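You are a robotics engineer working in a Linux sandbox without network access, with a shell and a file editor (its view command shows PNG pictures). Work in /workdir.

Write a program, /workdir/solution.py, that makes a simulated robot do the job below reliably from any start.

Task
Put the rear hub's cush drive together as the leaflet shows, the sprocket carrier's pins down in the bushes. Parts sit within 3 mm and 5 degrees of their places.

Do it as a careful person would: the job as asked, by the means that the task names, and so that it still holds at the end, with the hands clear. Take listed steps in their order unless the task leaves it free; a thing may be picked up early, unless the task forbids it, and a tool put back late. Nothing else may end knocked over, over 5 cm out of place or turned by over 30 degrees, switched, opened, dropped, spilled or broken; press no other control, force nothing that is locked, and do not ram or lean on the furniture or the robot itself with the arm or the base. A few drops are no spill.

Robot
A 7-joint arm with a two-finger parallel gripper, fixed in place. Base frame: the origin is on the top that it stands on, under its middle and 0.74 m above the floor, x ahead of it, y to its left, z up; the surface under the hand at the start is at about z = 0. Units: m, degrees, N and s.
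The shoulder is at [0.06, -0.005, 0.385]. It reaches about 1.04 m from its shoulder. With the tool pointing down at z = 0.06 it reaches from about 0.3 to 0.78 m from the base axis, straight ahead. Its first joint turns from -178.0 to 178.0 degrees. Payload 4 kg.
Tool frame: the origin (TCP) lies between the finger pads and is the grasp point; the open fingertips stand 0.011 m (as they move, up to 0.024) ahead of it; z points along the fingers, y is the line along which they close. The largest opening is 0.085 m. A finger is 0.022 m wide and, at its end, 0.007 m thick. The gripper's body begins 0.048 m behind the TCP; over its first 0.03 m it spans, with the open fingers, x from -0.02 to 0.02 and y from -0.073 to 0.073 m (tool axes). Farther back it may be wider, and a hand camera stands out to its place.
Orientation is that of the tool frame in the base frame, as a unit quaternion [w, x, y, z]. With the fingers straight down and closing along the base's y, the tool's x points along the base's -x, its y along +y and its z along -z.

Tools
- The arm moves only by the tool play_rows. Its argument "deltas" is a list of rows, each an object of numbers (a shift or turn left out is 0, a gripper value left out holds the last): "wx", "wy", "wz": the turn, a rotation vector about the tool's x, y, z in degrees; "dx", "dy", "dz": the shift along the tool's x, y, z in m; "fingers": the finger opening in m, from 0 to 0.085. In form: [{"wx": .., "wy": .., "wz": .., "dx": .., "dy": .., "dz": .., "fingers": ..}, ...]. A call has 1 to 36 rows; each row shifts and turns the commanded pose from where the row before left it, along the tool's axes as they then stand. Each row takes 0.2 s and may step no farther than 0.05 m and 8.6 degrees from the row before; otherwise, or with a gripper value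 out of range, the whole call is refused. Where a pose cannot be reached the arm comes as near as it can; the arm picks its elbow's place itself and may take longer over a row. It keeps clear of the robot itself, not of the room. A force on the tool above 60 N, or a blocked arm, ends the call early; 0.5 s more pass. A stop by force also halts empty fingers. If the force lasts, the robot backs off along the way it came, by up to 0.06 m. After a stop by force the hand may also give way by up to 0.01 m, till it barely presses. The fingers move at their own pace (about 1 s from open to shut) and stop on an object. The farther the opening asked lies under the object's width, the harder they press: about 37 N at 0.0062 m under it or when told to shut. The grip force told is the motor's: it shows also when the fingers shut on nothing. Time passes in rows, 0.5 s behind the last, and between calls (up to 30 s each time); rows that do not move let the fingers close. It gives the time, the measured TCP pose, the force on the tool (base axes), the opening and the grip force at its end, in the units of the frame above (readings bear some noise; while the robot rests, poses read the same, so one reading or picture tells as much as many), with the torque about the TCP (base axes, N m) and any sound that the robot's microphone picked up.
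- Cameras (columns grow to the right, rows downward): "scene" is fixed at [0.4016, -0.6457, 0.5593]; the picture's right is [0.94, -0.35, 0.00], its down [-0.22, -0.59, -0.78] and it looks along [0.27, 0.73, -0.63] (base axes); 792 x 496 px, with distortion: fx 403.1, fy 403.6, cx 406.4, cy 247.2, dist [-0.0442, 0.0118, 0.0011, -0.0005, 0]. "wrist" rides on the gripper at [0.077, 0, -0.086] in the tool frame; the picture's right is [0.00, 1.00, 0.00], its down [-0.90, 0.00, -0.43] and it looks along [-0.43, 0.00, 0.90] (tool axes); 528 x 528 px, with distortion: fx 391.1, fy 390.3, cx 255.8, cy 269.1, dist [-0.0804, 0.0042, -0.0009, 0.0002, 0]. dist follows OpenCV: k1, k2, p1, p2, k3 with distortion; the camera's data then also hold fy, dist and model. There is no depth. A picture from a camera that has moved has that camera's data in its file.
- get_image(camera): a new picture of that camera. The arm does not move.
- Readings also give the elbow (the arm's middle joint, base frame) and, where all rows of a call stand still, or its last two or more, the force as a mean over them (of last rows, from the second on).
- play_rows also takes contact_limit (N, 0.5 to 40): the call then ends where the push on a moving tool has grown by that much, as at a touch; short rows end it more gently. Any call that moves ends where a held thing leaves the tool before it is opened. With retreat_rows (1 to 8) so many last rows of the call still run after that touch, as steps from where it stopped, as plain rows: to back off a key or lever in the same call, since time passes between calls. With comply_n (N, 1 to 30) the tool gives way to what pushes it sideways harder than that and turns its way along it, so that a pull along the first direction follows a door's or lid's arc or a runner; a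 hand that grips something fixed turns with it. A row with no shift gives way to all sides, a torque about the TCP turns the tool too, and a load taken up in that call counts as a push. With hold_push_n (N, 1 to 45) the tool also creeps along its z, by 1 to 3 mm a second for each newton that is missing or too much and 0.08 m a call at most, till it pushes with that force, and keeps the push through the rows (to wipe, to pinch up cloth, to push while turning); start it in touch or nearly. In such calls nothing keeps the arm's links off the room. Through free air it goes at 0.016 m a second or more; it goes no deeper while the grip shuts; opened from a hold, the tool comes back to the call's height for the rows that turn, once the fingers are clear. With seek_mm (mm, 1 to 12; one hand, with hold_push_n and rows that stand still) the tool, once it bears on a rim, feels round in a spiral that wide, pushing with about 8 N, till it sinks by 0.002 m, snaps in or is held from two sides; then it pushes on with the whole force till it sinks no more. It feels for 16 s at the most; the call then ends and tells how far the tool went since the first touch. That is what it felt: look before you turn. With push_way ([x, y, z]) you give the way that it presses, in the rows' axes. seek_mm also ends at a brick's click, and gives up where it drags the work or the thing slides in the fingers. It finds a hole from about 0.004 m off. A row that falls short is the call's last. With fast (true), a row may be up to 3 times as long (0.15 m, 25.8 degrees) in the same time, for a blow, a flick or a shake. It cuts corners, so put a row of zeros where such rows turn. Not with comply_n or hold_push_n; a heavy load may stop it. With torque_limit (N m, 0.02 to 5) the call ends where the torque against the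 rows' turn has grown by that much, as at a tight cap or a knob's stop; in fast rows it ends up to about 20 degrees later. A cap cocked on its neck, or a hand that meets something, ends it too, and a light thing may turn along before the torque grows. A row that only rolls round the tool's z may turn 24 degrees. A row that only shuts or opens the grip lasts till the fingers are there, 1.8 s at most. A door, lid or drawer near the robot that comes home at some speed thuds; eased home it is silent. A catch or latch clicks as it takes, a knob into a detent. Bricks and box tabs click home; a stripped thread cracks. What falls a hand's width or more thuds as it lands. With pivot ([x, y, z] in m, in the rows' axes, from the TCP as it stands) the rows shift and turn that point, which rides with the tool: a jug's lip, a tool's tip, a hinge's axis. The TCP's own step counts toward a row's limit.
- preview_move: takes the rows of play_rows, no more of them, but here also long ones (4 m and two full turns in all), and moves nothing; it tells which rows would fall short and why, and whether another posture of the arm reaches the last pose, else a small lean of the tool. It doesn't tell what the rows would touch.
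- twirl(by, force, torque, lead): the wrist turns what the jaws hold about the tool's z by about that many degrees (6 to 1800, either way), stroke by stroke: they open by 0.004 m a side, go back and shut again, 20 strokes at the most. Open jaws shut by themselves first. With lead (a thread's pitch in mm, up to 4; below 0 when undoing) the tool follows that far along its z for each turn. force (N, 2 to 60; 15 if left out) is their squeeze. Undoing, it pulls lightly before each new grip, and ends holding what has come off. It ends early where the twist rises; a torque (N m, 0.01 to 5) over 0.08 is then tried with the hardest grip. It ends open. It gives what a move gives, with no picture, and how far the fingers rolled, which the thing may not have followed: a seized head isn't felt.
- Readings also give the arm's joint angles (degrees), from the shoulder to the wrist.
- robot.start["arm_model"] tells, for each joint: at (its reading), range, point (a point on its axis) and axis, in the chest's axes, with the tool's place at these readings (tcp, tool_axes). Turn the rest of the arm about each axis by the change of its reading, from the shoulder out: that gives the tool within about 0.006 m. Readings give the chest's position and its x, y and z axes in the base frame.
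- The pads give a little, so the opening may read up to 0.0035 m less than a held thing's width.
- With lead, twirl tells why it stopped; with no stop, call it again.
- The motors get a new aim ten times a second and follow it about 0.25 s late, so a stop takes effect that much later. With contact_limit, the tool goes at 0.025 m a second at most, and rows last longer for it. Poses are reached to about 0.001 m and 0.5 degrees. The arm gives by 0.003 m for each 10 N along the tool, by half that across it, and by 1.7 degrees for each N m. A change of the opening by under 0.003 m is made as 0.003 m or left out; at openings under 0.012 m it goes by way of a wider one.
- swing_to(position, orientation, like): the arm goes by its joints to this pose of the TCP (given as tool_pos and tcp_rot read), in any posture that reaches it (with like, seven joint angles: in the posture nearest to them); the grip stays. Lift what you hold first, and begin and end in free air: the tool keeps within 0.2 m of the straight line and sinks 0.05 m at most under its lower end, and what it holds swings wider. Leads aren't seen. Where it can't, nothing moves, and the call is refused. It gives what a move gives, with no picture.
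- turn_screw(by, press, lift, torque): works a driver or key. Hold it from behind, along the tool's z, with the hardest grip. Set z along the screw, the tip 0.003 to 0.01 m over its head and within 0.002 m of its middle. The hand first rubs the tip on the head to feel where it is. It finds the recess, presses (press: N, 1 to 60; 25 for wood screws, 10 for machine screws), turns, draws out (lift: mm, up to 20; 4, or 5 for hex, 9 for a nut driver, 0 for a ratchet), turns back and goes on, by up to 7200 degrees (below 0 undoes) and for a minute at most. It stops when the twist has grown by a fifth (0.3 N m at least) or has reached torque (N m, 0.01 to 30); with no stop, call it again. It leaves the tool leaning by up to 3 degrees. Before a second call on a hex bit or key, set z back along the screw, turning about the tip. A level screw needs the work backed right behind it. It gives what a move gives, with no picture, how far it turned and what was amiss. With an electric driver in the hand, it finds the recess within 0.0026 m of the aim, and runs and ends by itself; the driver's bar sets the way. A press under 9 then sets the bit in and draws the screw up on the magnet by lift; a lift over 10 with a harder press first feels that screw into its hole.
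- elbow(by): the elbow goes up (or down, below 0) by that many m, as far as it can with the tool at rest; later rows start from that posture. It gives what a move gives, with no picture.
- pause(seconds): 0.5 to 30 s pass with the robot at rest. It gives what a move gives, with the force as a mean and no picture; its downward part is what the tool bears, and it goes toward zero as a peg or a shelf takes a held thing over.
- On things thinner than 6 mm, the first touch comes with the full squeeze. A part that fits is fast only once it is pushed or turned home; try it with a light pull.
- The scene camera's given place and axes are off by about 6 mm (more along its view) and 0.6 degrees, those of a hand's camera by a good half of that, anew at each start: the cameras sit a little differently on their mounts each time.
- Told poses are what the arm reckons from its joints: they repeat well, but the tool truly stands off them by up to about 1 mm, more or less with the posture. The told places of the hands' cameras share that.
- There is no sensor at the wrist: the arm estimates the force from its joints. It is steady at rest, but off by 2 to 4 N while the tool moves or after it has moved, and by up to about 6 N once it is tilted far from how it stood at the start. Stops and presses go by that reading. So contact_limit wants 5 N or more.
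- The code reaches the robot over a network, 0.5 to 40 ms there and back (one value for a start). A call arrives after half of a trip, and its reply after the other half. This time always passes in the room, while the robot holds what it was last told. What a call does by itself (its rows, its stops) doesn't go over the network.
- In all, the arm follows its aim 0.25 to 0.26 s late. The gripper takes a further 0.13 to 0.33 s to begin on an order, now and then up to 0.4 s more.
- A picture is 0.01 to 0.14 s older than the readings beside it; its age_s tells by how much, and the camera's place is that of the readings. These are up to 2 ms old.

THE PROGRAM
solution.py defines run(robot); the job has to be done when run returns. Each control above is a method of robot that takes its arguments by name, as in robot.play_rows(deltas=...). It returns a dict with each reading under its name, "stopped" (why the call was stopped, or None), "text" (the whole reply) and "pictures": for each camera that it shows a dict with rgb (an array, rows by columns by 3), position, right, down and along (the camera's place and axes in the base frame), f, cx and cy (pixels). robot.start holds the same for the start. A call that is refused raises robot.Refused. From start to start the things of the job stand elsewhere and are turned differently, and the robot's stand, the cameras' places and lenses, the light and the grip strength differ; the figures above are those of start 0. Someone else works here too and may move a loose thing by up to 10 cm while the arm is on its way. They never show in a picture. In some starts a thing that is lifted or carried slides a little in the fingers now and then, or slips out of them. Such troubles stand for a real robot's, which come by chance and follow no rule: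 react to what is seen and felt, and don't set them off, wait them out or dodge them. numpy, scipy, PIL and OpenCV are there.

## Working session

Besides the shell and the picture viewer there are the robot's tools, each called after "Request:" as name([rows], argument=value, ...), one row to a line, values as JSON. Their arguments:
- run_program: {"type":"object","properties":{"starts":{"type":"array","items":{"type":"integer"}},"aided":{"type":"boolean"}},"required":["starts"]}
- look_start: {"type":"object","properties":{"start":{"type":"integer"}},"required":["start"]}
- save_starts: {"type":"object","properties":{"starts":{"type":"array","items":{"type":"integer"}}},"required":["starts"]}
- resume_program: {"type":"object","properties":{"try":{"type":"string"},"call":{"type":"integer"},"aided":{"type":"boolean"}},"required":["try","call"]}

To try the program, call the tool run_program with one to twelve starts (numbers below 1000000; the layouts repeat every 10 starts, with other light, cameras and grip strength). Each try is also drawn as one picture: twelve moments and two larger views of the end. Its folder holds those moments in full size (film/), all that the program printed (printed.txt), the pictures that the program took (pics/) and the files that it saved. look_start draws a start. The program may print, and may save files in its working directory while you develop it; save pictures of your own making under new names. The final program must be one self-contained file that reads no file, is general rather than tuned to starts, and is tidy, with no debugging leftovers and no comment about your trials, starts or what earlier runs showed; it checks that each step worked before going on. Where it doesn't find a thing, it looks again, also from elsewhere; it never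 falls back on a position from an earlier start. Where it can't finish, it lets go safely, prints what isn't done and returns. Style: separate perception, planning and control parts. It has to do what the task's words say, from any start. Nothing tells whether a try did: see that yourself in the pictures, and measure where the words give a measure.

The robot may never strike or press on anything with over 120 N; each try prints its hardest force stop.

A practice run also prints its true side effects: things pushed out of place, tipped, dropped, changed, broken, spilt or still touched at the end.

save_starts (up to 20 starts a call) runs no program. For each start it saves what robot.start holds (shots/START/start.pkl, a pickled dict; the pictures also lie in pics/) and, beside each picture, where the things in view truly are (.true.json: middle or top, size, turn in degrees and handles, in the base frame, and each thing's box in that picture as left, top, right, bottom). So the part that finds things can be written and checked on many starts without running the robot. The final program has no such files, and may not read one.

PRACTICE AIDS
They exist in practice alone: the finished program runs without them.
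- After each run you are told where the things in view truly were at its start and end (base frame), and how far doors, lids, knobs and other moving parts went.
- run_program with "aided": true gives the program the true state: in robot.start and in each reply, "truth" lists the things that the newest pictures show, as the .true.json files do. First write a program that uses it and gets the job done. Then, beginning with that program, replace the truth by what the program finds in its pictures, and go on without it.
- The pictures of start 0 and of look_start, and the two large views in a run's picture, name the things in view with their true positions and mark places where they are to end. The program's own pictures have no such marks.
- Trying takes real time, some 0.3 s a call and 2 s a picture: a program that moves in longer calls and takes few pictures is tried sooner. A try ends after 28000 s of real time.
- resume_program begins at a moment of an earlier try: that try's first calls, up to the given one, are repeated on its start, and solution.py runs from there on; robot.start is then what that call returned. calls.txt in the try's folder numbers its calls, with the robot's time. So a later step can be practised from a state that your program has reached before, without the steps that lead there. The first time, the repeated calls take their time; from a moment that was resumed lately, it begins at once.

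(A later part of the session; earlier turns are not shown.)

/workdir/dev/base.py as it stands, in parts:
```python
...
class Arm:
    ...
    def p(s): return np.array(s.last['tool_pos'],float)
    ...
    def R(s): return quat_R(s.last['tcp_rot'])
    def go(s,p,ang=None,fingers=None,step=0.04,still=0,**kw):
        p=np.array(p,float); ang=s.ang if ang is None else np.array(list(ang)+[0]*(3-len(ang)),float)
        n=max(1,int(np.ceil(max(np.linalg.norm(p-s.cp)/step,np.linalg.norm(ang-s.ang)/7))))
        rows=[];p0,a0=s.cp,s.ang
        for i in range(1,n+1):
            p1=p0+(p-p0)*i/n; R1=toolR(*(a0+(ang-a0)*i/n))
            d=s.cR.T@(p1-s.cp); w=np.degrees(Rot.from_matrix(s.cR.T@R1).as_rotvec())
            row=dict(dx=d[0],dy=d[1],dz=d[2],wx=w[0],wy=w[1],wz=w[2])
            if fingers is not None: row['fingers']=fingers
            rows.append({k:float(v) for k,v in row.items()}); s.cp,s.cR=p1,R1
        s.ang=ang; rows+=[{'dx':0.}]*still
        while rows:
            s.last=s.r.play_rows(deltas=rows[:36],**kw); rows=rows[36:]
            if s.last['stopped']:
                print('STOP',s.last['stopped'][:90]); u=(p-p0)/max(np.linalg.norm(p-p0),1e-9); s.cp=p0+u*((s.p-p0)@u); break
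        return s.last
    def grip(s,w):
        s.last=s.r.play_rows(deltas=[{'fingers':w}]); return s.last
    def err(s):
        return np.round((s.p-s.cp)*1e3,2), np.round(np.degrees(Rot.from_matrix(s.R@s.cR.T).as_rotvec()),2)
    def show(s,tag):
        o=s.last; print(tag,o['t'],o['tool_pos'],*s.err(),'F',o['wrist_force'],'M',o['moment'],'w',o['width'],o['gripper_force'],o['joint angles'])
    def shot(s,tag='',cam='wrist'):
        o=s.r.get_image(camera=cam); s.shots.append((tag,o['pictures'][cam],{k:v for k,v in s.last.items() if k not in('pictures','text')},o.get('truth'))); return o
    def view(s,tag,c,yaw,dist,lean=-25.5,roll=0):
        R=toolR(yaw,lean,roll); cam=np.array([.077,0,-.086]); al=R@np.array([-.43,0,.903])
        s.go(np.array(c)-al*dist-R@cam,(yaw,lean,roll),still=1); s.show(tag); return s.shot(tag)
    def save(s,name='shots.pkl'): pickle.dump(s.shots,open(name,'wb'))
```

Request:
run_program(starts=[12], aided=true)

```text
start 12: the program ran to its end; ended at 93 s after 74 calls; force stops 0; side effects: none; picture: runs/006_start12/film.png
truly, at the start (base frame, m): brass distance tube middle [0.382, 0.534, 0.031], turned 87.0 degrees; cush bush middle [0.057, 0.529, 0.015], turned 93.0 degrees; cush bush middle [0.066, 0.696, 0.015], turned -89.0 degrees; cush bush middle [0.419, 0.704, 0.015], turned 87.0 degrees; cush bush middle [0.192, 0.59, 0.027], turned 101.0 degrees; cush bush middle [0.263, 0.651, 0.027], turned 27.0 degrees; sprocket carrier middle [0.24, 0.23, 0.037], turned -90.0 degrees; black axle spacer middle [0.366, 0.285, 0.03], turned -126.0 degrees; cush drive leaflet middle [0.513, 0.42, 0.133], turned -90.0 degrees; rear hub board middle [0.24, 0.43, 0.006], turned -90.0 degrees; rear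 wheel hub middle [0.205, 0.43, 0.028], turned -90.0 degrees
truly, at the end (base frame, m): brass distance tube middle [0.382, 0.534, 0.031], turned 87.0 degrees; cush bush middle [0.057, 0.529, 0.015], turned 93.0 degrees; cush bush middle [0.066, 0.696, 0.015], turned -89.0 degrees; cush bush middle [0.419, 0.704, 0.015], turned 87.0 degrees; cush bush middle [0.192, 0.59, 0.027], turned 101.0 degrees; cush bush middle [0.263, 0.651, 0.027], turned 27.0 degrees; sprocket carrier middle [0.24, 0.23, 0.037], turned -90.0 degrees; black axle spacer middle [0.366, 0.285, 0.03], turned -126.0 degrees; rear wheel hub middle [0.205, 0.43, 0.028], turned -90.0 degrees; rear hub board middle [0.24, 0.43, 0.006], turned -90.0 degrees; cush drive leaflet middle [0.513, 0.42, 0.133], turned -90.0 degrees
0853 0.0 [80.6, 49.0, 3.0, 88.8, 9.2, 54.6, -129.0]
hub 30.3 [0.1579, 0.4917, 0.1563] [ -0.1   14.7  -14.36] [-6.7  -0.06  0.07] F [-0.8, 0.7, -1.4] M [-0.5, -0.09, 0.55] w 0.0853 0.1 [98.0, 68.6, 11.4, 53.2, 16.5, 94.8, -137.5]
car 33.9 [0.2372, 0.245, 0.1687] [-0.7  14.24 14.7 ] [-6.66 -0.03  0.09] F [0.2, 0.1, -1.3] M [-0.21, 0.11, 0.35] w 0.0853 0.2 [68.5, 27.9, 2.3, 128.2, 22.6, 31.4, -105.9]
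car 36.3 [0.2554, 0.2534, 0.1659] [ 0.16 14.6  13.24] [-6.79  0.08  0.08] F [-0.2, -0.2, -1.3] M [-0.25, -0.01, 0.29] w 0.0853 0.2 [40.5, 31.2, -20.6, 122.9, 24.2, 36.0, -49.5]
car 38.0 [0.2335, 0.2346, 0.1694] [-0.42 15.13 16.02] [-6.82 -0.2  -0.24] F [0.6, 1.2, 0.0] M [-0.31, 0.29, 0.22] w 0.0853 0.0 [46.8, 22.2, -12.0, 142.1, 49.0, 10.2, -45.3]
car 40.1 [0.2389, 0.2806, 0.1577] [-1.1  13.7   9.81] [-6.67  0.07 -0.09] F [0.0, 0.4, 0.1] M [-0.2, 0.18, 0.43] w 0.0853 0.1 [38.4, 43.2, -37.9, 111.8, 37.0, 55.8, -9.4]
car 41.4 [0.2392, 0.3125, 0.1351] [-0.8  10.93  6.33] [-6.77 -0.08 -0.31] F [0.2, -1.3, -0.5] M [-0.1, 0.05, 0.41] w 0.0853 0.1 [52.0, 59.1, -31.8, 88.1, 33.5, 81.0, -7.7]
car 43.8 [0.2274, 0.2569, 0.1659] [-0.15 14.45 13.24] [-6.88 -0.13 -0.12] F [0.3, 0.5, -1.6] M [-0.09, 0.12, 0.14] w 0.0853 0.1 [23.6, 40.8, -52.7, 124.3, 48.8, 47.5, 24.8]
car 45.9 [0.2512, 0.2444, 0.1672] [-0.96 14.4  13.82] [-6.68  0.19  0.19] F [0.4, 1.1, -0.1] M [-0.37, 0.08, 0.22] w 0.0853 0.0 [4.0, 57.9, -69.4, 114.8, 47.2, 63.8, 81.7]
bush 71.8 [0.1913, 0.5856, 0.0619] [ -0.7    3.8  -26.58] [-6.89  0.08 -0.16] F [0.5, 0.0, -0.9] M [-0.11, 0.21, 0.32] w 0.0853 0.0 [64.3, 70.9, -34.3, 59.7, 37.1, 66.3, -8.3]
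bush 73.4 [0.1912, 0.5609, 0.0563] [ -0.8    3.05 -23.24] [-6.61 -0.04  0.16] F [0.4, 0.6, 0.8] M [-0.17, 0.21, -0.08] w 0.0853 0.1 [55.2, 59.4, -30.4, 98.5, 69.6, 20.4, -42.8]
lying 78.1 [0.0483, 0.5329, 0.0619] [ -0.82   3.9  -20.26] [-6.78 -0.   -0.13] F [0.8, 1.3, -0.6] M [-0.33, 0.23, 0.39] w 0.0853 0.1 [71.5, 72.9, -53.5, 77.3, 64.1, 72.5, 44.1]
lying 85.3 [0.0644, 0.5324, 0.0615] [ -0.48   3.4  -20.66] [-6.79  0.    0.02] F [-0.5, 0.4, -0.5] M [-0.34, -0.1, 0.39] w 0.0853 0.0 [69.6, 63.5, -27.9, 78.1, 20.0, 51.4, -99.1]
over 91.2 [0.2272, 0.5153, 0.4237] [ -1.57  46.15 -15.61] [-6.97  0.06 -0.01] F [0.5, 0.6, 0.0] M [-0.35, 0.13, -0.05] w 0.0853 0.1 [40.1, 27.1, -53.3, 82.4, 32.1, 65.0, -26.2]
over 93.2 [0.2279, 0.6145, 0.2398] [ -0.91  25.25 -29.49] [-6.97  0.06 -0.01] F [0.6, 1.4, 0.8] M [-0.49, 0.2, 0.02] w 0.0853 0.1 [55.1, 47.6, -40.3, 81.1, 47.7, 48.8, -39.0]
```

```bash
cd /workdir; head -14 runs/006_start12/printed.txt; python3 -c "
import cv2,numpy as np,pickle
S=pickle.load(open('runs/006_start12/shots.pkl','rb'))
ims=[s[1]['rgb'][...,::-1] for s in S if s[0] in('bush','lying','over')]
cv2.imwrite('pics/m1.png',np.vstack([np.hstack(ims[0:3]),np.hstack(ims[3:6])]))
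ims=[s[1]['rgb'][...,::-1] for s in S if s[0] in('hand',)]
cv2.imwrite('pics/m2.png',np.vstack([np.hstack(ims[0:2]),np.hstack(ims[3:5])]))
"
```

```text
hub 4.0 [0.2368, 0.4302, 0.1332] [-0.02  0.2  -0.34] [-0.11 -0.04  0.02] F [0.3, 1.1, 0.9] M [-0.22, 0.04, 0.23] w 0.0853 0.1 [44.7, 52.1, -16.6, 88.4, -9.2, 55.3, 129.5]
hub 5.5 [0.1963, 0.4304, 0.1392] [0.3 0.4 0.6] [-0.23 -0.11 -0.23] F [0.3, 0.8, -0.8] M [-0.12, 0.19, 0.24] w 0.0853 0.1 [70.9, 40.3, -2.2, 104.7, 2.8, 35.2, 105.0]
hub 8.1 [0.2524, 0.3828, 0.1714] [ 0.4  -0.2   0.74] [-0.27 -0.27 -0.12] F [1.4, 1.6, 0.5] M [-0.3, 0.4, 0.17] w 0.0853 0.0 [18.3, 45.8, -26.0, 113.1, -37.9, 35.6, 130.3]
hub 10.7 [0.2051, 0.4392, 0.1387] [0.1 0.2 0.1] [-0.16 -0.16  0.16] F [0.6, 0.1, -0.7] M [-0.05, 0.23, 0.28] w 0.0853 0.1 [94.0, 44.9, 34.5, 103.5, -35.4, 43.0, 49.5]
hub 13.0 [0.2051, 0.398, 0.1336] [ 0.1  -0.18  0.06] [-0.19  0.   -0.  ] F [1.0, 1.9, -0.8] M [-0.26, 0.14, -0.09] w 0.0853 0.1 [32.7, 44.6, -40.2, 132.5, -50.0, -18.7, 83.0]
hub 16.9 [0.1948, 0.4009, 0.2844] [ 0.27 -0.34  0.84] [ 0.11 -0.15 -0.13] F [1.2, 3.1, -0.6] M [-0.73, 0.28, -0.13] w 0.0853 0.1 [81.3, 10.9, 10.9, 127.2, -4.9, 16.9, 3.1]
hub 21.0 [0.1612, 0.4288, 0.1278] [ 0.36 -0.35 -0.34] [-0.11  0.03 -0.11] F [1.4, 0.1, -0.9] M [-0.29, 0.09, 0.17] w 0.0853 0.0 [97.9, 44.6, -0.4, 114.1, 59.8, 37.6, -102.4]
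hub 23.4 [0.2143, 0.4305, 0.1397] [0.3 0.5 1.1] [ 0.11 -0.11 -0.11] F [0.6, 1.3, 0.2] M [-0.37, 0.38, 0.29] w 0.0853 0.0 [59.1, 42.1, -16.8, 103.3, 18.8, 37.2, -86.9]
hub 24.9 [0.1728, 0.4297, 0.1342] [-0.38 -0.3   0.66] [-0.31  0.04 -0.19] F [1.0, 1.8, -1.4] M [-0.5, 0.11, 0.15] w 0.0853 0.0 [97.6, 42.9, 7.8, 109.8, 36.7, 34.4, -123.7]
hub 26.2 [0.1731, 0.4048, 0.1426] [-0.24 12.27 -4.34] [-6.84  0.1   0.11] F [0.1, 1.3, -0.5] M [-0.15, 0.04, -0.07] w 0.0853 0.1 [115.7, 40.7, 32.0, 127.7, 50.5, 6.8, -145.2]
hub 28.6 [0.1994, 0.4469, 0.1297] [-0.25 11.55 -9.03] [-6.61 -0.08  0.11] F [0.0, -0.8, 0.9] M [0.02, -0.19, 0.43] w 0.0853 0.0 [80.6, 49.0, 3.0, 88.8, 9.2, 54.6, -129.0]
hub 30.3 [0.1579, 0.4917, 0.1563] [ -0.1   14.7  -14.36] [-6.7  -0.06  0.07] F [-0.8, 0.7, -1.4] M [-0.5, -0.09, 0.55] w 0.0853 0.1 [98.0, 68.6, 11.4, 53.2, 16.5, 94.8, -137.5]
car 33.9 [0.2372, 0.245, 0.1687] [-0.7  14.24 14.7 ] [-6.66 -0.03  0.09] F [0.2, 0.1, -1.3] M [-0.21, 0.11, 0.35] w 0.0853 0.2 [68.5, 27.9, 2.3, 128.2, 22.6, 31.4, -105.9]
car 36.3 [0.2554, 0.2534, 0.1659] [ 0.16 14.6  13.24] [-6.79  0.08  0.08] F [-0.2, -0.2, -1.3] M [-0.25, -0.01, 0.29] w 0.0853 0.2 [40.5, 31.2, -20.6, 122.9, 24.2, 36.0, -49.5]
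```

View /workdir/pics/m1.png

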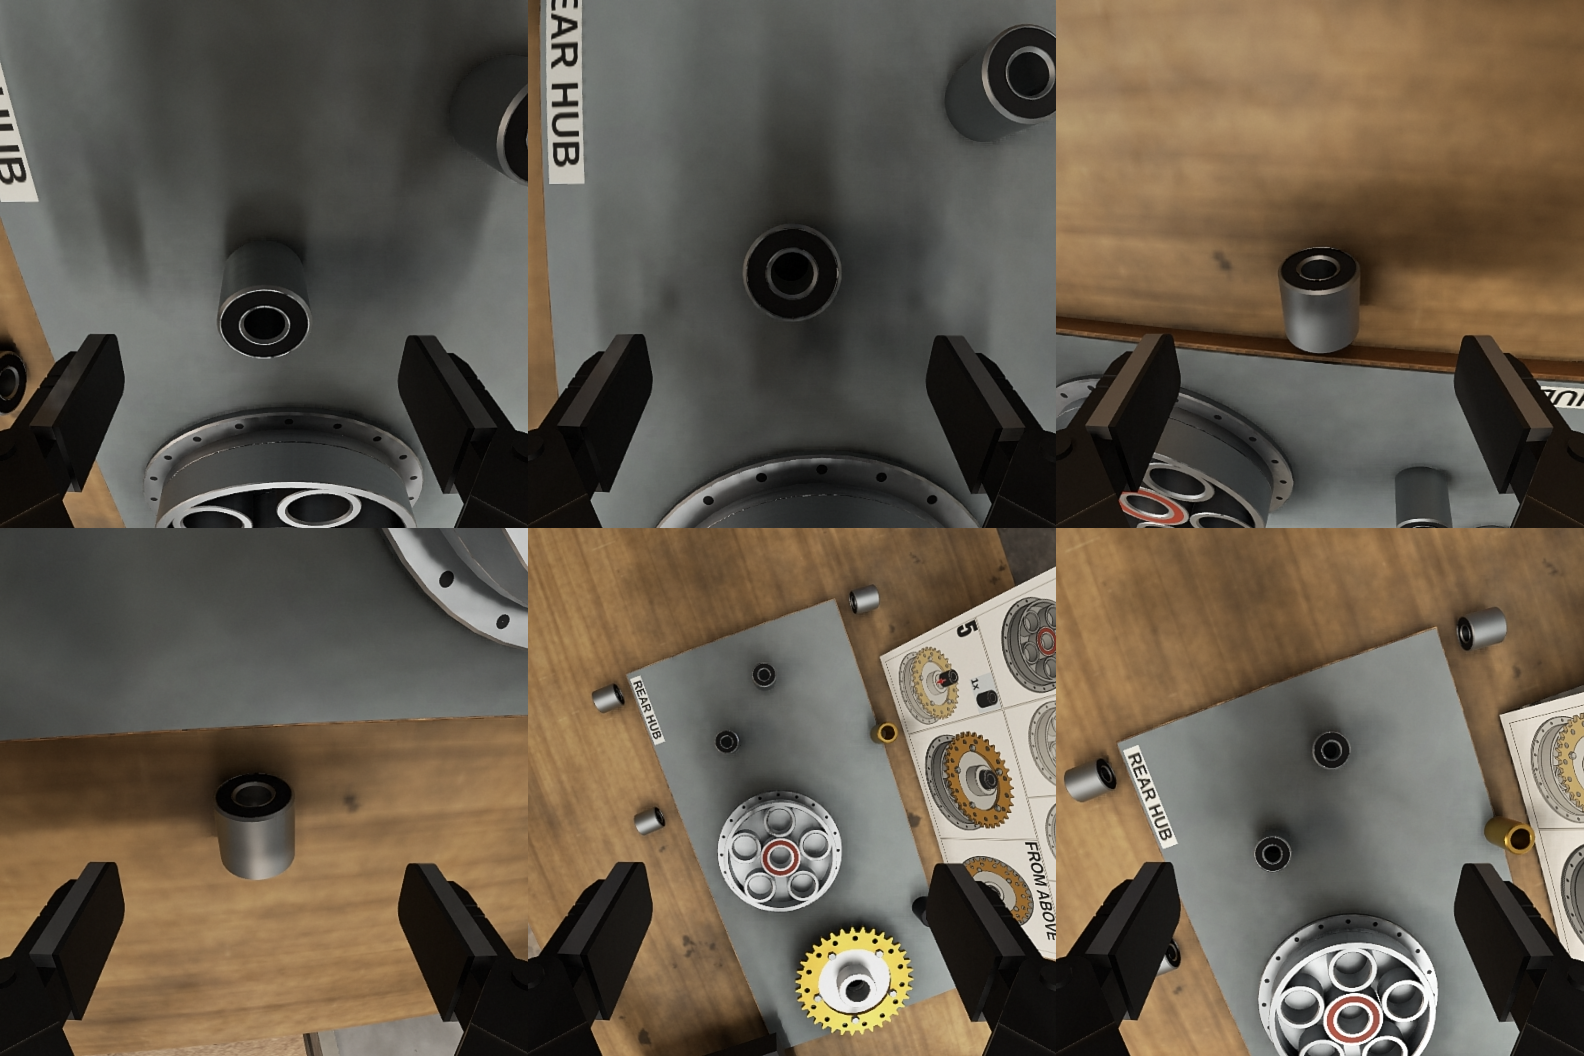

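```bash
cd /workdir; python3 -c "
import cv2,numpy as np,pickle
S=pickle.load(open('runs/006_start12/shots.pkl','rb'))
H=[s[1]['rgb'][...,::-1] for s in S if s[0]=='hub']; C=[s[1]['rgb'][...,::-1] for s in S if s[0]=='car']
z=lambda im:cv2.resize(im[90:430,90:430],None,fx=2.3,fy=2.3,interpolation=cv2.INTER_CUBIC)
cv2.imwrite('pics/m1.png',np.vstack([np.hstack([z(H[0]),z(H[3])]),np.hstack([z(C[2]),z(C[4])])]))
"
```

```text
(no output)
```

View /workdir/pics/m1.png

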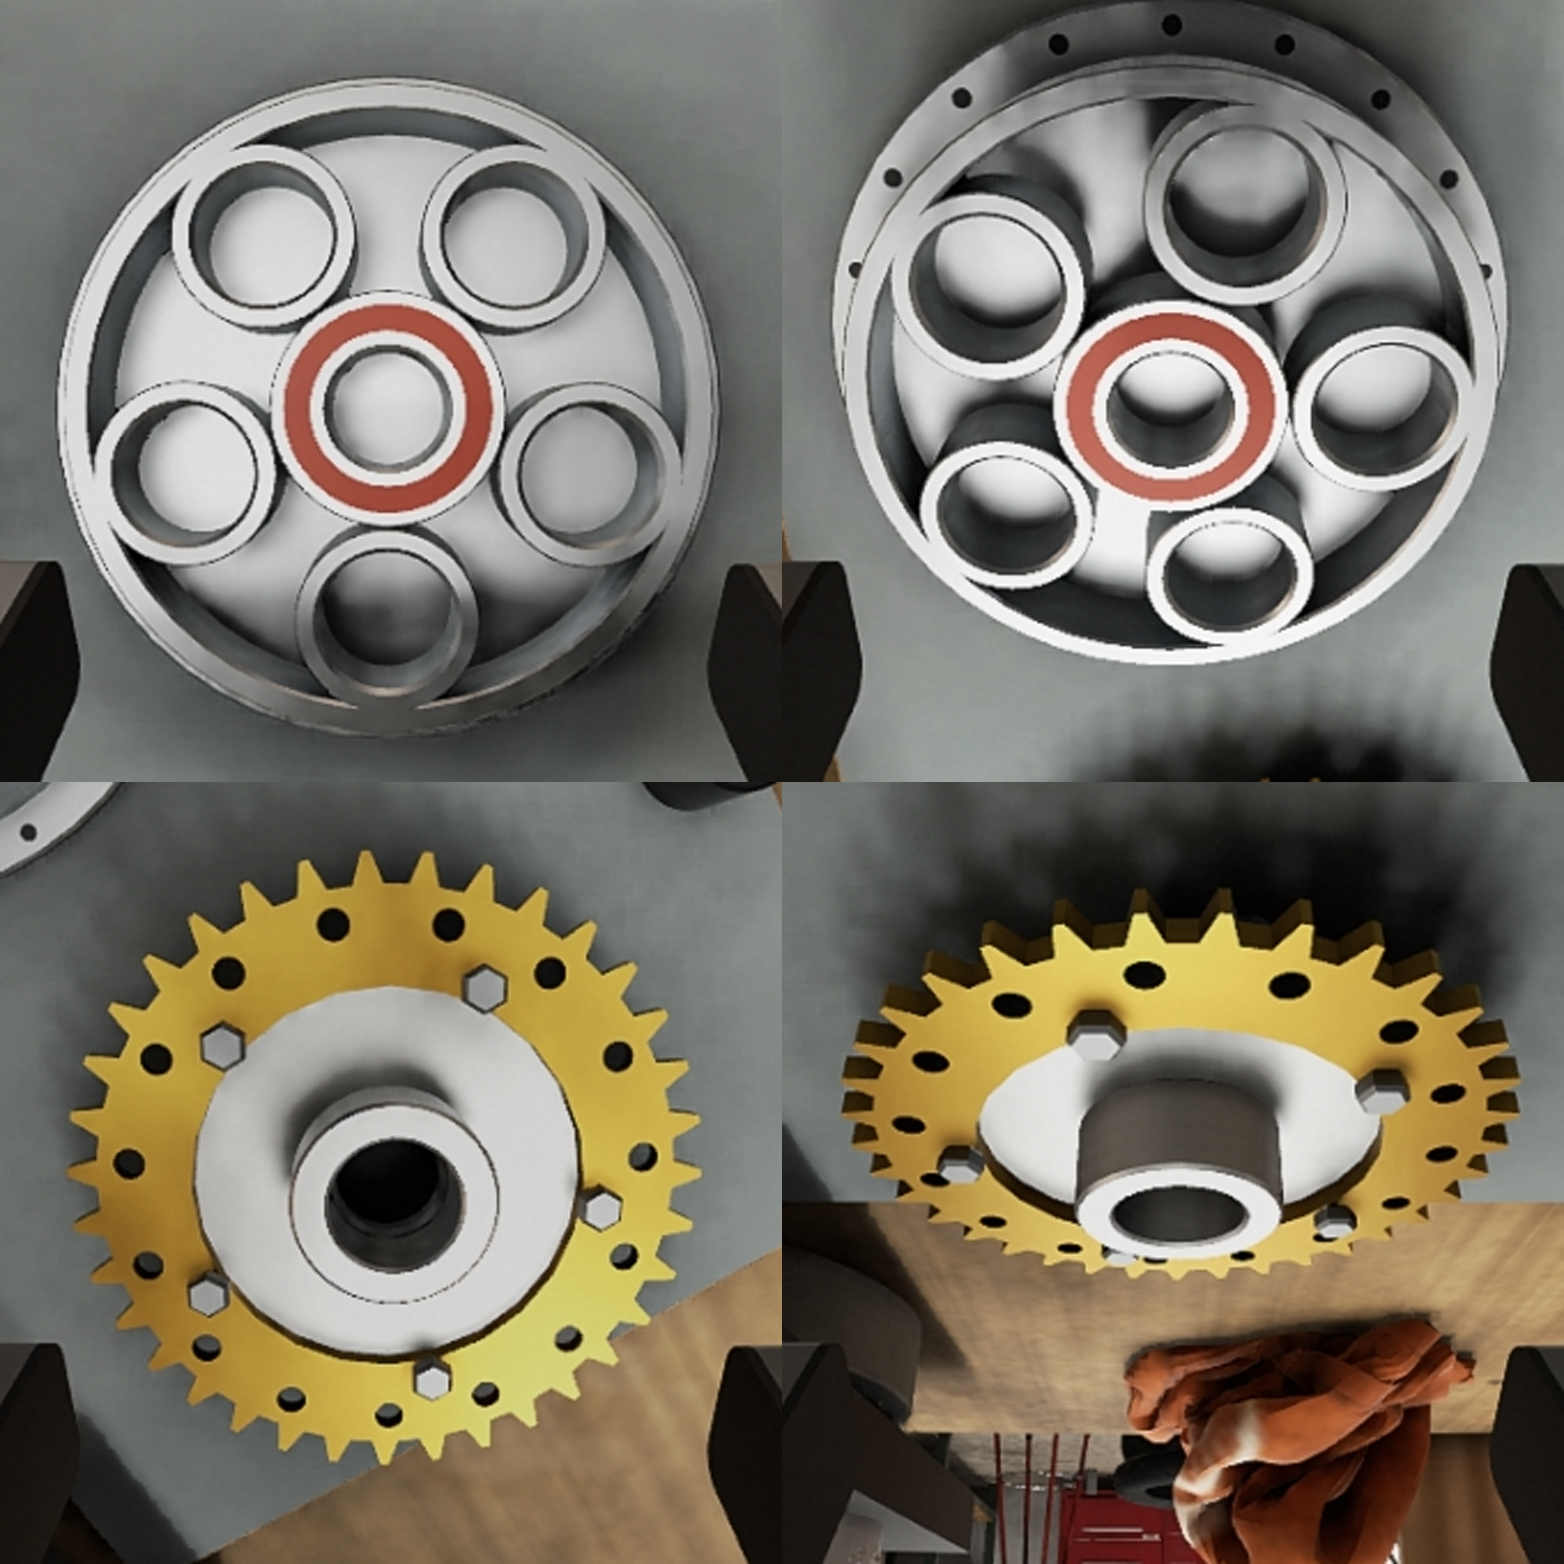

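View /workdir/pics/m2.png

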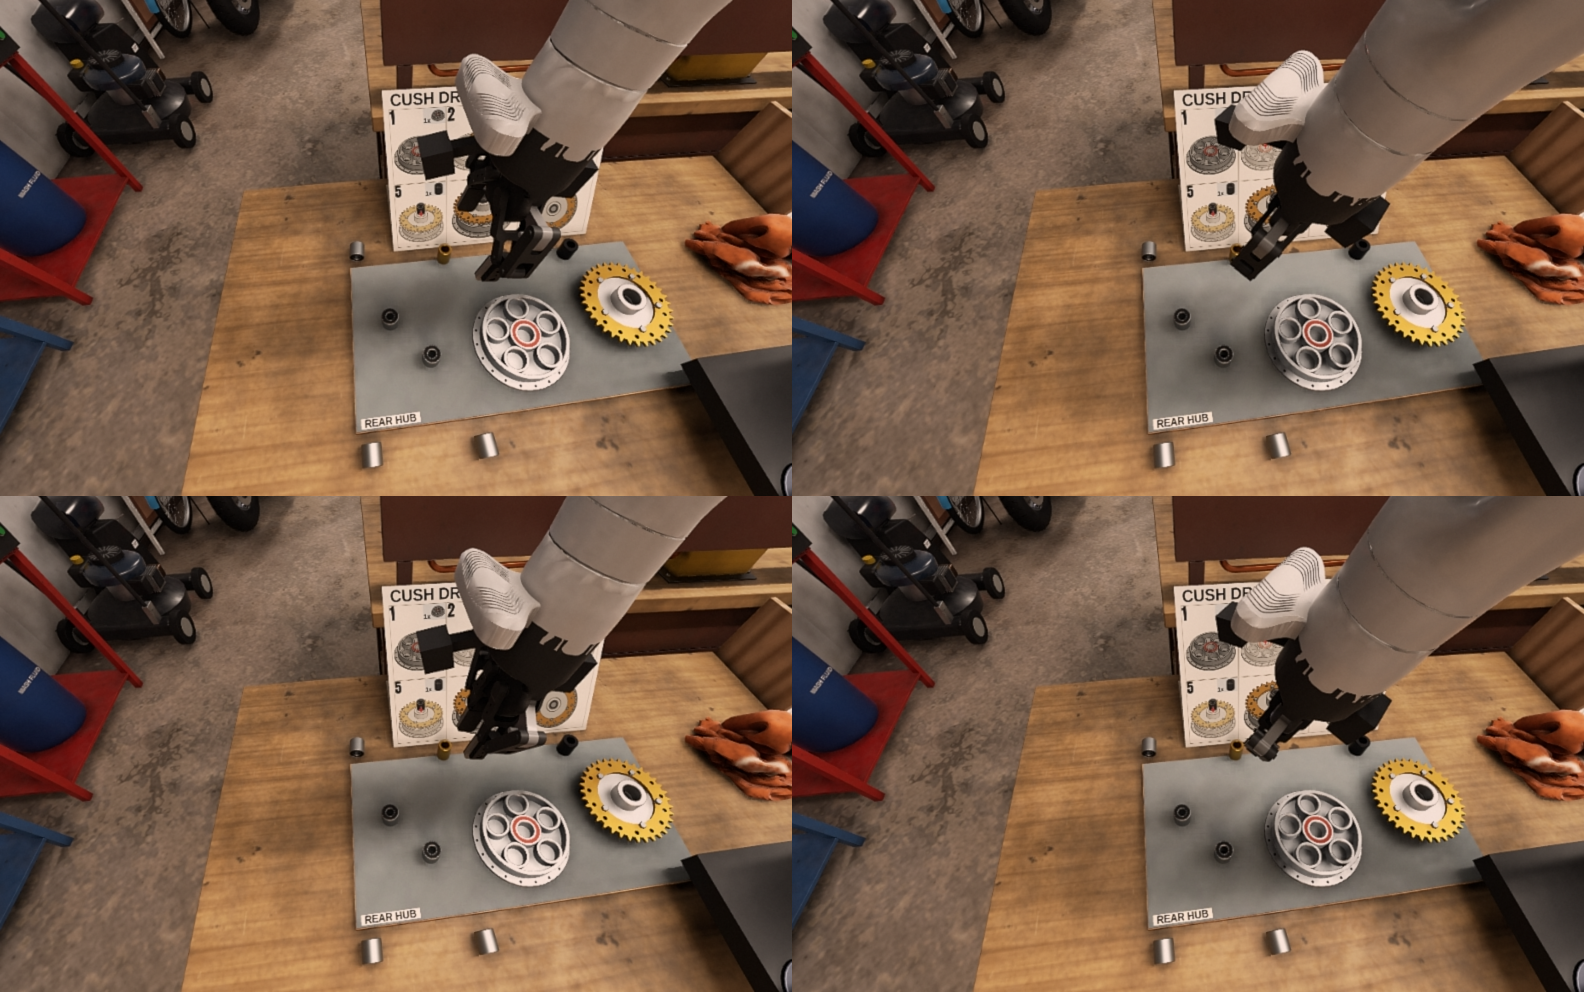

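```bash
cd /workdir; cat > dev/geom.py <<'EOF'
import numpy as np, cv2, pickle, sys
from scipy.spatial.transform import Rotation as Rot
from scipy.optimize import least_squares
from scipy.ndimage import map_coordinates
class Cam:
    def __init__(s,p):
        s.rgb=p['rgb']; s.pos=np.array(p['position'],float)
        M=np.array([p['right'],p['down'],p['along']],float).T; U,_,V=np.linalg.svd(M); s.R=U@V
        s.f=np.array([p['f'],p['fy']]); s.c=np.array([p['cx'],p['cy']]); s.d=p['dist']
        s.img=cv2.GaussianBlur(s.rgb.astype(np.float32),(0,0),0.7)
    def proj(s,P,e=np.zeros(6),intr=np.zeros(4)):
        q=((P-s.pos)@s.R-e[:3])@Rot.from_rotvec(e[3:]).as_matrix()
        x=q[...,0]/q[...,2];y=q[...,1]/q[...,2];r=x*x+y*y;k1,k2,p1,p2,_=s.d;g=1+(k1+intr[3])*r+k2*r*r
        return np.stack([x*g+2*p1*x*y+p2*(r+2*x*x),y*g+p1*(r+2*y*y)+2*p2*x*y],-1)*s.f*(1+intr[0])+s.c+intr[1:3]
def circ(c,r,n):
    a=np.arange(n)*2*np.pi/n; u=np.stack([np.cos(a),np.sin(a),0*a],1); t=np.stack([-np.sin(a),np.cos(a),0*a],1)
    return np.array(c)+r*u,t,u
def search(cam,uv,n,k,wts=None):
    s=np.arange(-k-1,k+1.01,.25); P=uv[:,None]+s[None,:,None]*n[:,None]
    pr=np.stack([map_coordinates(cam.img[...,c],[P[...,1],P[...,0]],order=1,mode='nearest') for c in range(3)],-1)
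    g=pr[:,8:]-pr[:,:-8]; g=(pr[:,6:-2]-pr[:,2:-6])
    m=np.einsum('nkc,nc->nk',g,wts); i=m.argmax(1); best=m.max(1)
    ok=(i>0)&(i<m.shape[1]-1)&(best>12)&(uv.min(1)>5)&(uv.max(1)<522)
    i=np.clip(i,1,m.shape[1]-2); ar=np.arange(len(i)); a,b,c=m[ar,i-1],m[ar,i],m[ar,i+1]
    off=s[4:-4][i]+.25*.5*(a-c)/np.minimum(a-2*b+c,-1e-6)
    return uv+off[:,None]*n,ok
def fit(cams,model,x0,names,free,ks,show=None):
    x=np.array(x0,float); fr=[names.index(f) for f in free]
    for k in ks:
        g=dict(zip(names,x)); P,T,W,lab=model(g); e=x[:6]; intr=x[6:10]; obs=[]
        for c in cams:
            uv=c.proj(P,e,intr); t=c.proj(P+T*1e-4,e,intr)-uv; t/=np.linalg.norm(t,axis=1)[:,None]
            n=np.stack([-t[:,1],t[:,0]],1)
            q,ok=search(c,uv,n,k,W); ok&=~((uv[:,1]>325)&((uv[:,0]<135)|(uv[:,0]>390)))
            obs.append((q,n,ok))
        def res(y,split=False):
            xx=x.copy(); xx[fr]=y; P=model(dict(zip(names,xx)))[0]
            r=[((c.proj(P,xx[:6],xx[6:10])-q)*n).sum(1)[ok] for c,(q,n,ok) in zip(cams,obs)]
            return r if split else np.concatenate(r)
        r=least_squares(res,x[fr],loss='cauchy',f_scale=max(.3,k/5),x_scale='jac',max_nfev=15); x[fr]=r.x
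    rs=res(r.x,True); print('med res per view',np.round([np.median(abs(v)) for v in rs],2))
    L=np.concatenate([lab[ok] for q,n,ok in obs]); R=np.concatenate(rs)
    print({l:(round(float(np.median(abs(R[L==l]))),2),int((L==l).sum()*100/(lab==l).sum()/len(cams))) for l in dict.fromkeys(lab.tolist())})
    if show:
        out=[]
        for c in cams[:6]:
            im=cv2.resize(c.rgb[...,::-1],None,fx=1.5,fy=1.5)
            for u in c.proj(model(dict(zip(names,x)))[0],x[:6],x[6:10]): cv2.circle(im,tuple(((u+.5)*1.5*8-4).astype(int)),6,(0,255,0),-1,cv2.LINE_AA,3)
            out.append(im[130:660,130:660])
        cv2.imwrite(show,np.vstack([np.hstack(out[:3]),np.hstack(out[3:6])]))
    return dict(zip(names,x))
def pack(items):
    P=np.vstack([i[1][0] for i in items]);T=np.vstack([i[1][1] for i in items])
    W=np.vstack([np.tile(i[2],(len(i[1][0]),1)) for i in items]); lab=np.concatenate([[i[0]]*len(i[1][0]) for i in items]); return P,T,W,lab
G=np.ones(3)/3; RED=np.array([1,-.5,-.5])
def hub(g):
    c=np.array([g['x'],g['y'],g['z']]); it=[('ro',circ(c+[0,0,g['dzr']],g['ro'],48),-RED),('ri',circ(c+[0,0,g['dzr']],g['ri'],40),RED),('bo',circ(c+[0,0,g['dzr']],g['bo'],40),-G),('bi',circ(c+[0,0,g['dzr']],g['bi'],32),G)]
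    for k in range(5):
        a=g['yaw']+k*2*np.pi/5; pc=c+g['pr']*np.array([np.cos(a),np.sin(a),0])
        it+=[('pi',circ(pc,g['pi'],32),G),('po',circ(pc,g['po'],32),-G)]
    it+=[('wo',circ(c+[0,0,g['dzw']],g['wo'],80),-G),('wi',circ(c+[0,0,g['dzw']],g['wi'],80),G)]
    return pack(it)
def car(g):
    c=np.array([g['x'],g['y'],0]); z=lambda h:c+[0,0,h]; Y=np.array([.5,.5,-1])
    it=[('bo',circ(z(g['zb']),g['bo'],48),-G),('bi',circ(z(g['zb']),g['bi'],48),G),('yi',circ(z(g['zs']),g['yi'],60),Y)]
    for k in range(15):
        a=g['yaw']+g['dh']+k*2*np.pi/15; it+=[('h',circ(z(g['zs'])+g['hr']*np.array([np.cos(a),np.sin(a),0]),g['h'],10),Y)]
    for k in range(5):
        a=g['yaw']+k*2*np.pi/5; it+=[('n',circ(z(g['zn'])+g['nr']*np.array([np.cos(a),np.sin(a),0]),g['n'],12),Y)]
    return pack(it)
if __name__=='__main__':
    S=pickle.load(open('runs/006_start12/shots.pkl','rb'))
    cams=[Cam(s[1]) for s in S if s[0]=='hub']
    E=['ex','ey','ez','rx','ry','rz']; I=['f','cx','cy','k1']
    g=dict.fromkeys(E+I,0.); g.update(x=.205,y=.43,z=.044,yaw=0,dzr=0,dzw=0,ro=.0232,ri=.0175,bo=.026,bi=.0142,pr=.049,pi=.0168,po=.0205,wo=.072,wi=.068)
    red=lambda g:tuple(v[:88] for v in hub(g))
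    g=fit(cams,red,list(g.values()),list(g),E+['x','y','z'],[12,8,4,2]); print(g)
    g=fit(cams,hub,list(g.values()),list(g),[k for k in g if k not in I],[4,3,2,1.5,1.5],'pics/m1.png'); print({k:round(v*1e3,2) for k,v in g.items()})
    g2=fit(cams,hub,list(g.values()),list(g),list(g),[1.5,1.5]); print({k:round(v*1e3,2) for k,v in g2.items()})
    cams=[Cam(s[1]) for s in S if s[0]=='car']
    h={k:g[k] for k in E+I}; h.update(x=.24,y=.23,yaw=np.pi,zb=.062,bo=.023,bi=.0165,zs=.04,yi=.045,dh=np.radians(12),hr=.062,h=.004,zn=.044,nr=.05,n=.0052)
    h=fit(cams,car,list(h.values()),list(h),[k for k in h if k not in E+I],[6,4,3,2,1.5,1.5],'pics/m2.png'); print({k:round(v*1e3,2) for k,v in h.items()})
EOF
time python3 dev/geom.py
```

```text
med res per view [0.24 0.32 0.21 0.24 0.5  0.29 0.96 0.26 0.21 1.15 0.37 0.45]
{'ro': (0.32, 97), 'ri': (0.36, 96)}
{'ex': np.float64(-0.00130335439536935), 'ey': np.float64(0.0017078951527774386), 'ez': np.float64(-0.0009376032006989891), 'rx': np.float64(0.006140581279617343), 'ry': np.float64(-0.003012670142417672), 'rz': np.float64(0.027399778017024392), 'f': np.float64(0.0), 'cx': np.float64(0.0), 'cy': np.float64(0.0), 'k1': np.float64(0.0), 'x': np.float64(0.20600433572066937), 'y': np.float64(0.42922189701681895), 'z': np.float64(0.045040444114397435), 'yaw': np.float64(0.0), 'dzr': np.float64(0.0), 'dzw': np.float64(0.0), 'ro': np.float64(0.0232), 'ri': np.float64(0.0175), 'bo': np.float64(0.026), 'bi': np.float64(0.0142), 'pr': np.float64(0.049), 'pi': np.float64(0.0168), 'po': np.float64(0.0205), 'wo': np.float64(0.072), 'wi': np.float64(0.068)}
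med res per view [0.19 0.24 0.26 0.22 0.5  0.26 0.79 0.19 0.23 0.72 0.31 0.62]
{'ro': (0.21, 92), 'ri': (0.23, 91), 'bo': (0.35, 89), 'bi': (0.29, 84), 'pi': (0.26, 80), 'po': (0.35, 77), 'wo': (0.38, 67), 'wi': (0.31, 59)}
{'ex': np.float64(-1.06), 'ey': np.float64(1.62), 'ez': np.float64(4.17), 'rx': np.float64(5.93), 'ry': np.float64(-3.77), 'rz': np.float64(-6.76), 'f': np.float64(0.0), 'cx': np.float64(0.0), 'cy': np.float64(0.0), 'k1': np.float64(0.0), 'x': np.float64(206.02), 'y': np.float64(429.24), 'z': np.float64(44.62), 'yaw': np.float64(4.52), 'dzr': np.float64(0.21), 'dzw': np.float64(0.17), 'ro': np.float64(22.73), 'ri': np.float64(16.94), 'bo': np.float64(25.43), 'bi': np.float64(14.1), 'pr': np.float64(46.8), 'pi': np.float64(16.36), 'po': np.float64(19.89), 'wo': np.float64(71.0), 'wi': np.float64(66.34)}
med res per view [0.18 0.24 0.26 0.22 0.5  0.26 0.78 0.19 0.23 0.73 0.3  0.62]
{'ro': (0.22, 92), 'ri': (0.23, 91), 'bo': (0.35, 89), 'bi': (0.28, 84), 'pi': (0.26, 80), 'po': (0.35, 77), 'wo': (0.37, 67), 'wi': (0.31, 58)}
{'ex': np.float64(-1.05), 'ey': np.float64(1.63), 'ez': np.float64(3.49), 'rx': np.float64(9.04), 'ry': np.float64(-1.97), 'rz': np.float64(-7.41), 'f': np.float64(-1.01), 'cx': np.float64(727.22), 'cy': np.float64(-1232.87), 'k1': np.float64(24.57), 'x': np.float64(206.02), 'y': np.float64(429.24), 'z': np.float64(44.63), 'yaw': np.float64(5.22), 'dzr': np.float64(0.22), 'dzw': np.float64(0.15), 'ro': np.float64(22.82), 'ri': np.float64(17.01), 'bo': np.float64(25.53), 'bi': np.float64(14.16), 'pr': np.float64(46.92), 'pi': np.float64(16.39), 'po': np.float64(19.93), 'wo': np.float64(71.11), 'wi': np.float64(66.46)}
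med res per view [0.41 0.2  0.27 0.43 0.56 0.21 0.57]
{'bo': (0.3, 91), 'bi': (0.36, 83), 'yi': (0.33, 74), 'h': (0.31, 96), 'n': (0.47, 60)}
{'ex': np.float64(-1.06), 'ey': np.float64(1.62), 'ez': np.float64(4.17), 'rx': np.float64(5.93), 'ry': np.float64(-3.77), 'rz': np.float64(-6.76), 'f': np.float64(0.0), 'cx': np.float64(0.0), 'cy': np.float64(0.0), 'k1': np.float64(0.0), 'x': np.float64(240.98), 'y': np.float64(229.51), 'yaw': np.float64(3144.79), 'zb': np.float64(62.61), 'bo': np.float64(23.77), 'bi': np.float64(16.43), 'zs': np.float64(44.6), 'yi': np.float64(49.42), 'dh': np.float64(210.03), 'hr': np.float64(65.19), 'h': np.float64(3.68), 'zn': np.float64(48.77), 'nr': np.float64(53.8), 'n': np.float64(5.59)}
real	0m3.336s
user	0m6.073s
sys	0m0.164s
```

```bash
cd /workdir
python3 - <<'EOF'
s=open('dev/base.py').read()
s=s.replace("        return s.last\n    def grip","        if np.linalg.norm(s.p-s.cp)>.004 and not kw: print('RESYNC',s.err(),s.last['text'][-200:]); s.cp,s.cR=s.p,s.R\n        return s.last\n    def grip")
open('dev/base.py','w').write(s)
EOF
cat dev/base.py > solution.py; cat >> solution.py <<'EOF'
def run(robot):
    a=Arm(robot)
    T={}
    for t in robot.start['truth']: T.setdefault(t['name'],[]).append(t)
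    hub=np.array(T['rear wheel hub'][0]['centre']); TIP=.0238
    def tr(name,near):
        L=[t for t in a.shots[-1][3] if t['name']==name]
        if L:
            t=min(L,key=lambda t:np.linalg.norm(np.array(t['centre'][:2])-near[:2])); print('   true',t['centre'],t['tilt'],t['yaw'],t['foot_top_z'])
    a.go(a.cp+[0,0,.05]); a.go([.25,.4,.3]); a.go([.25,.4,.25],(-90,0))
    def put(t,xy,floor,yaw0,yaw1,depth=.011,w=.05):
        c=np.array(t['centre']); top=t['foot_top_z'][1]; h=top-.012
        a.go([c[0],c[1],.14],(yaw0,0),fingers=w); a.shot('pre'); z=top-depth+TIP
        a.go([c[0],c[1],z],step=.02); a.shot('at'); a.grip(0); a.show('grip')
        a.go([c[0],c[1],z+.07],step=.02); a.show('lift'); a.shot('held')
        zb=z-.012
        a.go([xy[0],xy[1],floor+zb+.03],(yaw1,0)); a.go([xy[0],xy[1],floor+zb+.005],still=1); a.show('over'); a.shot('over')
        a.go([xy[0],xy[1],floor+.002+TIP],step=.003,contact_limit=8); a.show('in'); print('   foot z',a.p[2]-zb); a.shot('in'); tr(t['name'],xy)
        a.grip(min(.085,a.last['width']+.012)); a.go(a.cp+[0,0,.06]); a.shot('after'); tr(t['name'],xy)
        a.go(a.cp+[0,0,.03])
    put(T['brass distance tube'][0],hub,.044,-60,-90)
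    for k,b in enumerate(T['cush bush']):
        an=np.radians(72*k); put(b,hub+.047*np.array([np.cos(an),np.sin(an),0]),.044,-110,-90)
    a.view('hub',hub,-90,.2,0); a.view('hub',hub,-90,.2,-20)
    t=T['sprocket carrier'][0]; c=np.array(t['centre'])
    a.go([c[0],c[1],.16],(-90,0),fingers=.075); a.shot('cpre'); z=.062-.014+.022
    a.go([c[0],c[1],z],step=.02); a.grip(0); a.show('grip'); a.go(a.cp+[0,0,.08],step=.02,still=2); a.show('lift'); a.shot('cheld')
    dy=(-90-t['yaw']+36)%72-36
    a.go([hub[0],hub[1],z+.06],(-90+dy,0)); a.shot('cover'); a.shot('cover','scene'); tr(t['name'],hub)
    a.go([hub[0],hub[1],z-.0],step=.003,contact_limit=10); a.show('in'); print('   foot z',a.p[2]-z+.012); a.shot('cin'); tr(t['name'],hub)
    a.grip(.07); a.go(a.cp+[0,0,.08]); a.shot('cafter'); tr(t['name'],hub)
    top=[u for u in a.shots[-1][3] if u['name']==t['name']][0]['foot_top_z'][1]
    a.go(a.cp+[0,0,.03])
    put(T['black axle spacer'][0],hub,top,-60,-90)
    a.view('end',hub,-90,.25,0)
    a.save()
EOF
```

```text
(no output)
```

Request:
run_program(starts=[0], aided=true)

```text
start 0: the program ran to its end; ended at 132 s after 136 calls; force stops 0; side effects: none; picture: runs/007_start0/film.png
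truly, at the start (base frame, m): brass distance tube middle [0.349, 0.428, 0.031], turned -15.0 degrees; cush bush middle [0.292, 0.606, 0.027], turned -107.0 degrees; cush bush middle [0.12, 0.656, 0.027], turned 82.0 degrees; cush bush middle [0.238, 0.651, 0.027], turned 81.0 degrees; cush bush middle [0.148, 0.516, 0.027], turned 43.0 degrees; cush bush middle [0.354, 0.597, 0.027], turned -16.0 degrees; sprocket carrier middle [0.287, 0.148, 0.037], turned -171.0 degrees; black axle spacer middle [0.336, 0.476, 0.03], turned -90.0 degrees; cush drive leaflet middle [0.513, 0.372, 0.133], turned -91.0 degrees; rear hub board middle [0.24, 0.38, 0.006], turned -90.0 degrees; rear wheel hub middle [0.205, 0.38, 0.028], turned -90.0 degrees
truly, at the end (base frame, m): cush bush middle [0.232, 0.586, 0.027], turned -107.0 degrees; cush bush middle [0.22, 0.424, 0.039], turned 100.0 degrees; cush bush middle [0.219, 0.335, 0.039], turned 6.0 degrees; sprocket carrier middle [0.205, 0.379, 0.061], turned -162.0 degrees; black axle spacer middle [0.205, 0.379, 0.08], turned -120.0 degrees; rear wheel hub middle [0.205, 0.38, 0.028], turned -90.0 degrees; rear hub board middle [0.24, 0.38, 0.006], turned -90.0 degrees; cush drive leaflet middle [0.513, 0.372, 0.133], turned -91.0 degrees
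-0.3] M [-0.07, -0.31, 0.09] w 0.03 36.8 [58.0, 41.9, -8.9, 121.2, 19.6, 18.2, 6.8]
in 92.7 [0.2195, 0.3352, 0.0693] [-0.02 -0.1  -0.5 ] [ 0.   -0.16  0.16] F [-0.1, -0.6, -0.3] M [-0.02, -0.24, 0.17] w 0.03 37.0 [59.3, 45.1, -7.0, 121.3, 20.4, 14.7, 6.1]
   foot z 0.026499999999999996
   true [0.22, 0.335, 0.042] 0 5.0 [0.027, 0.057]
   true [0.219, 0.335, 0.039] 0 6.0 [0.024, 0.054]
hub 96.7 [0.2047, 0.3886, 0.122] [-0.3 -0.4 -0.6] [-0.08 -0.08  0.16] F [0.6, -0.5, 1.1] M [-0.02, -0.16, 0.12] w 0.042 0.0 [60.8, 40.5, -12.5, 112.2, 17.1, 29.0, 4.8]
hub 98.2 [0.2051, 0.3556, 0.1193] [ 0.1  -0.5  -0.67] [0.12 0.05 0.17] F [-1.4, 2.5, 2.3] M [-0.45, -0.14, 0.1] w 0.042 0.0 [51.9, 37.4, -10.1, 136.2, 22.0, -11.2, 8.9]
grip 103.3 [0.287, 0.1477, 0.0695] [ 0.  -0.3 -0.5] [0.16 0.   0.16] F [-1.1, 0.3, 2.5] M [-0.37, -0.71, -0.03] w 0.05 36.7 [35.4, 42.9, 3.6, 140.1, 41.1, -3.9, 16.3]
lift 105.2 [0.2869, 0.1476, 0.1495] [-0.1 -0.4 -0.5] [ 0.08  0.08 -0.  ] F [-2.1, 0.4, -5.7] M [-0.08, -0.44, -0.09] w 0.05 36.5 [15.5, 28.6, -22.3, 137.5, 34.0, 18.7, 22.2]
   true [0.205, 0.379, 0.097] 0 -162.0 [0.072, 0.122]
STOP stopped in row 15: the force on the tool changed by as much as was asked; the commanded po
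in 111.5 [0.2056, 0.379, 0.0935] [ 0.6 -1.   0. ] [ 0.    0.   -0.24] F [1.3, -0.3, -5.5] M [0.01, 0.08, 0.16] w 0.05 36.1 [55.6, 44.9, -19.0, 114.2, 31.7, 25.9, 0.4]
   foot z 0.03549999999999999
   true [0.205, 0.379, 0.061] 0 -162.0 [0.036, 0.086]
   true [0.205, 0.379, 0.061] 0 -162.0 [0.036, 0.086]
grip 121.2 [0.3355, 0.4763, 0.0611] [-0.5  0.3  0.3] [ 0.04 -0.16  0.25] F [1.8, 1.9, 3.8] M [0.03, -0.04, 0.12] w 0.0308 37.0 [45.0, 60.7, -27.1, 83.5, 34.8, 44.3, 34.8]
lift 122.6 [0.3358, 0.475, 0.1303] [-0.2 -1.  -0.5] [-0.1   0.06  0.25] F [0.0, 1.4, -1.9] M [-0.21, -0.1, 0.0] w 0.0308 36.7 [43.3, 54.3, -30.3, 82.8, 31.5, 51.6, 37.2]
over 125.2 [0.2042, 0.3795, 0.1389] [-0.8 -0.5 -0.9] [ 0.  0. -0.] F [-1.6, -0.9, -1.2] M [0.17, -0.49, -0.02] w 0.0308 36.7 [54.5, 39.0, -20.8, 113.3, 24.9, 32.0, -2.4]
in 127.8 [0.2047, 0.3798, 0.1115] [-0.3 -0.2 -0.3] [ 0.  0. -0.] F [-2.1, -0.5, 0.8] M [0.07, -0.49, 0.0] w 0.0308 36.7 [56.3, 42.3, -18.2, 113.9, 26.8, 27.8, -4.0]
   foot z 0.06269999999999999
   true [0.205, 0.379, 0.08] 0 -120.0 [0.062, 0.098]
   true [0.205, 0.379, 0.08] 0 -120.0 [0.062, 0.098]
end 131.8 [0.2045, 0.4094, 0.1668] [-0.5  -1.1  -0.95] [ 0.  0. -0.] F [0.4, -0.9, 1.7] M [0.04, 0.05, 0.06] w 0.0428 0.2 [54.7, 38.2, -23.1, 106.7, 22.5, 39.6, -1.0]
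```

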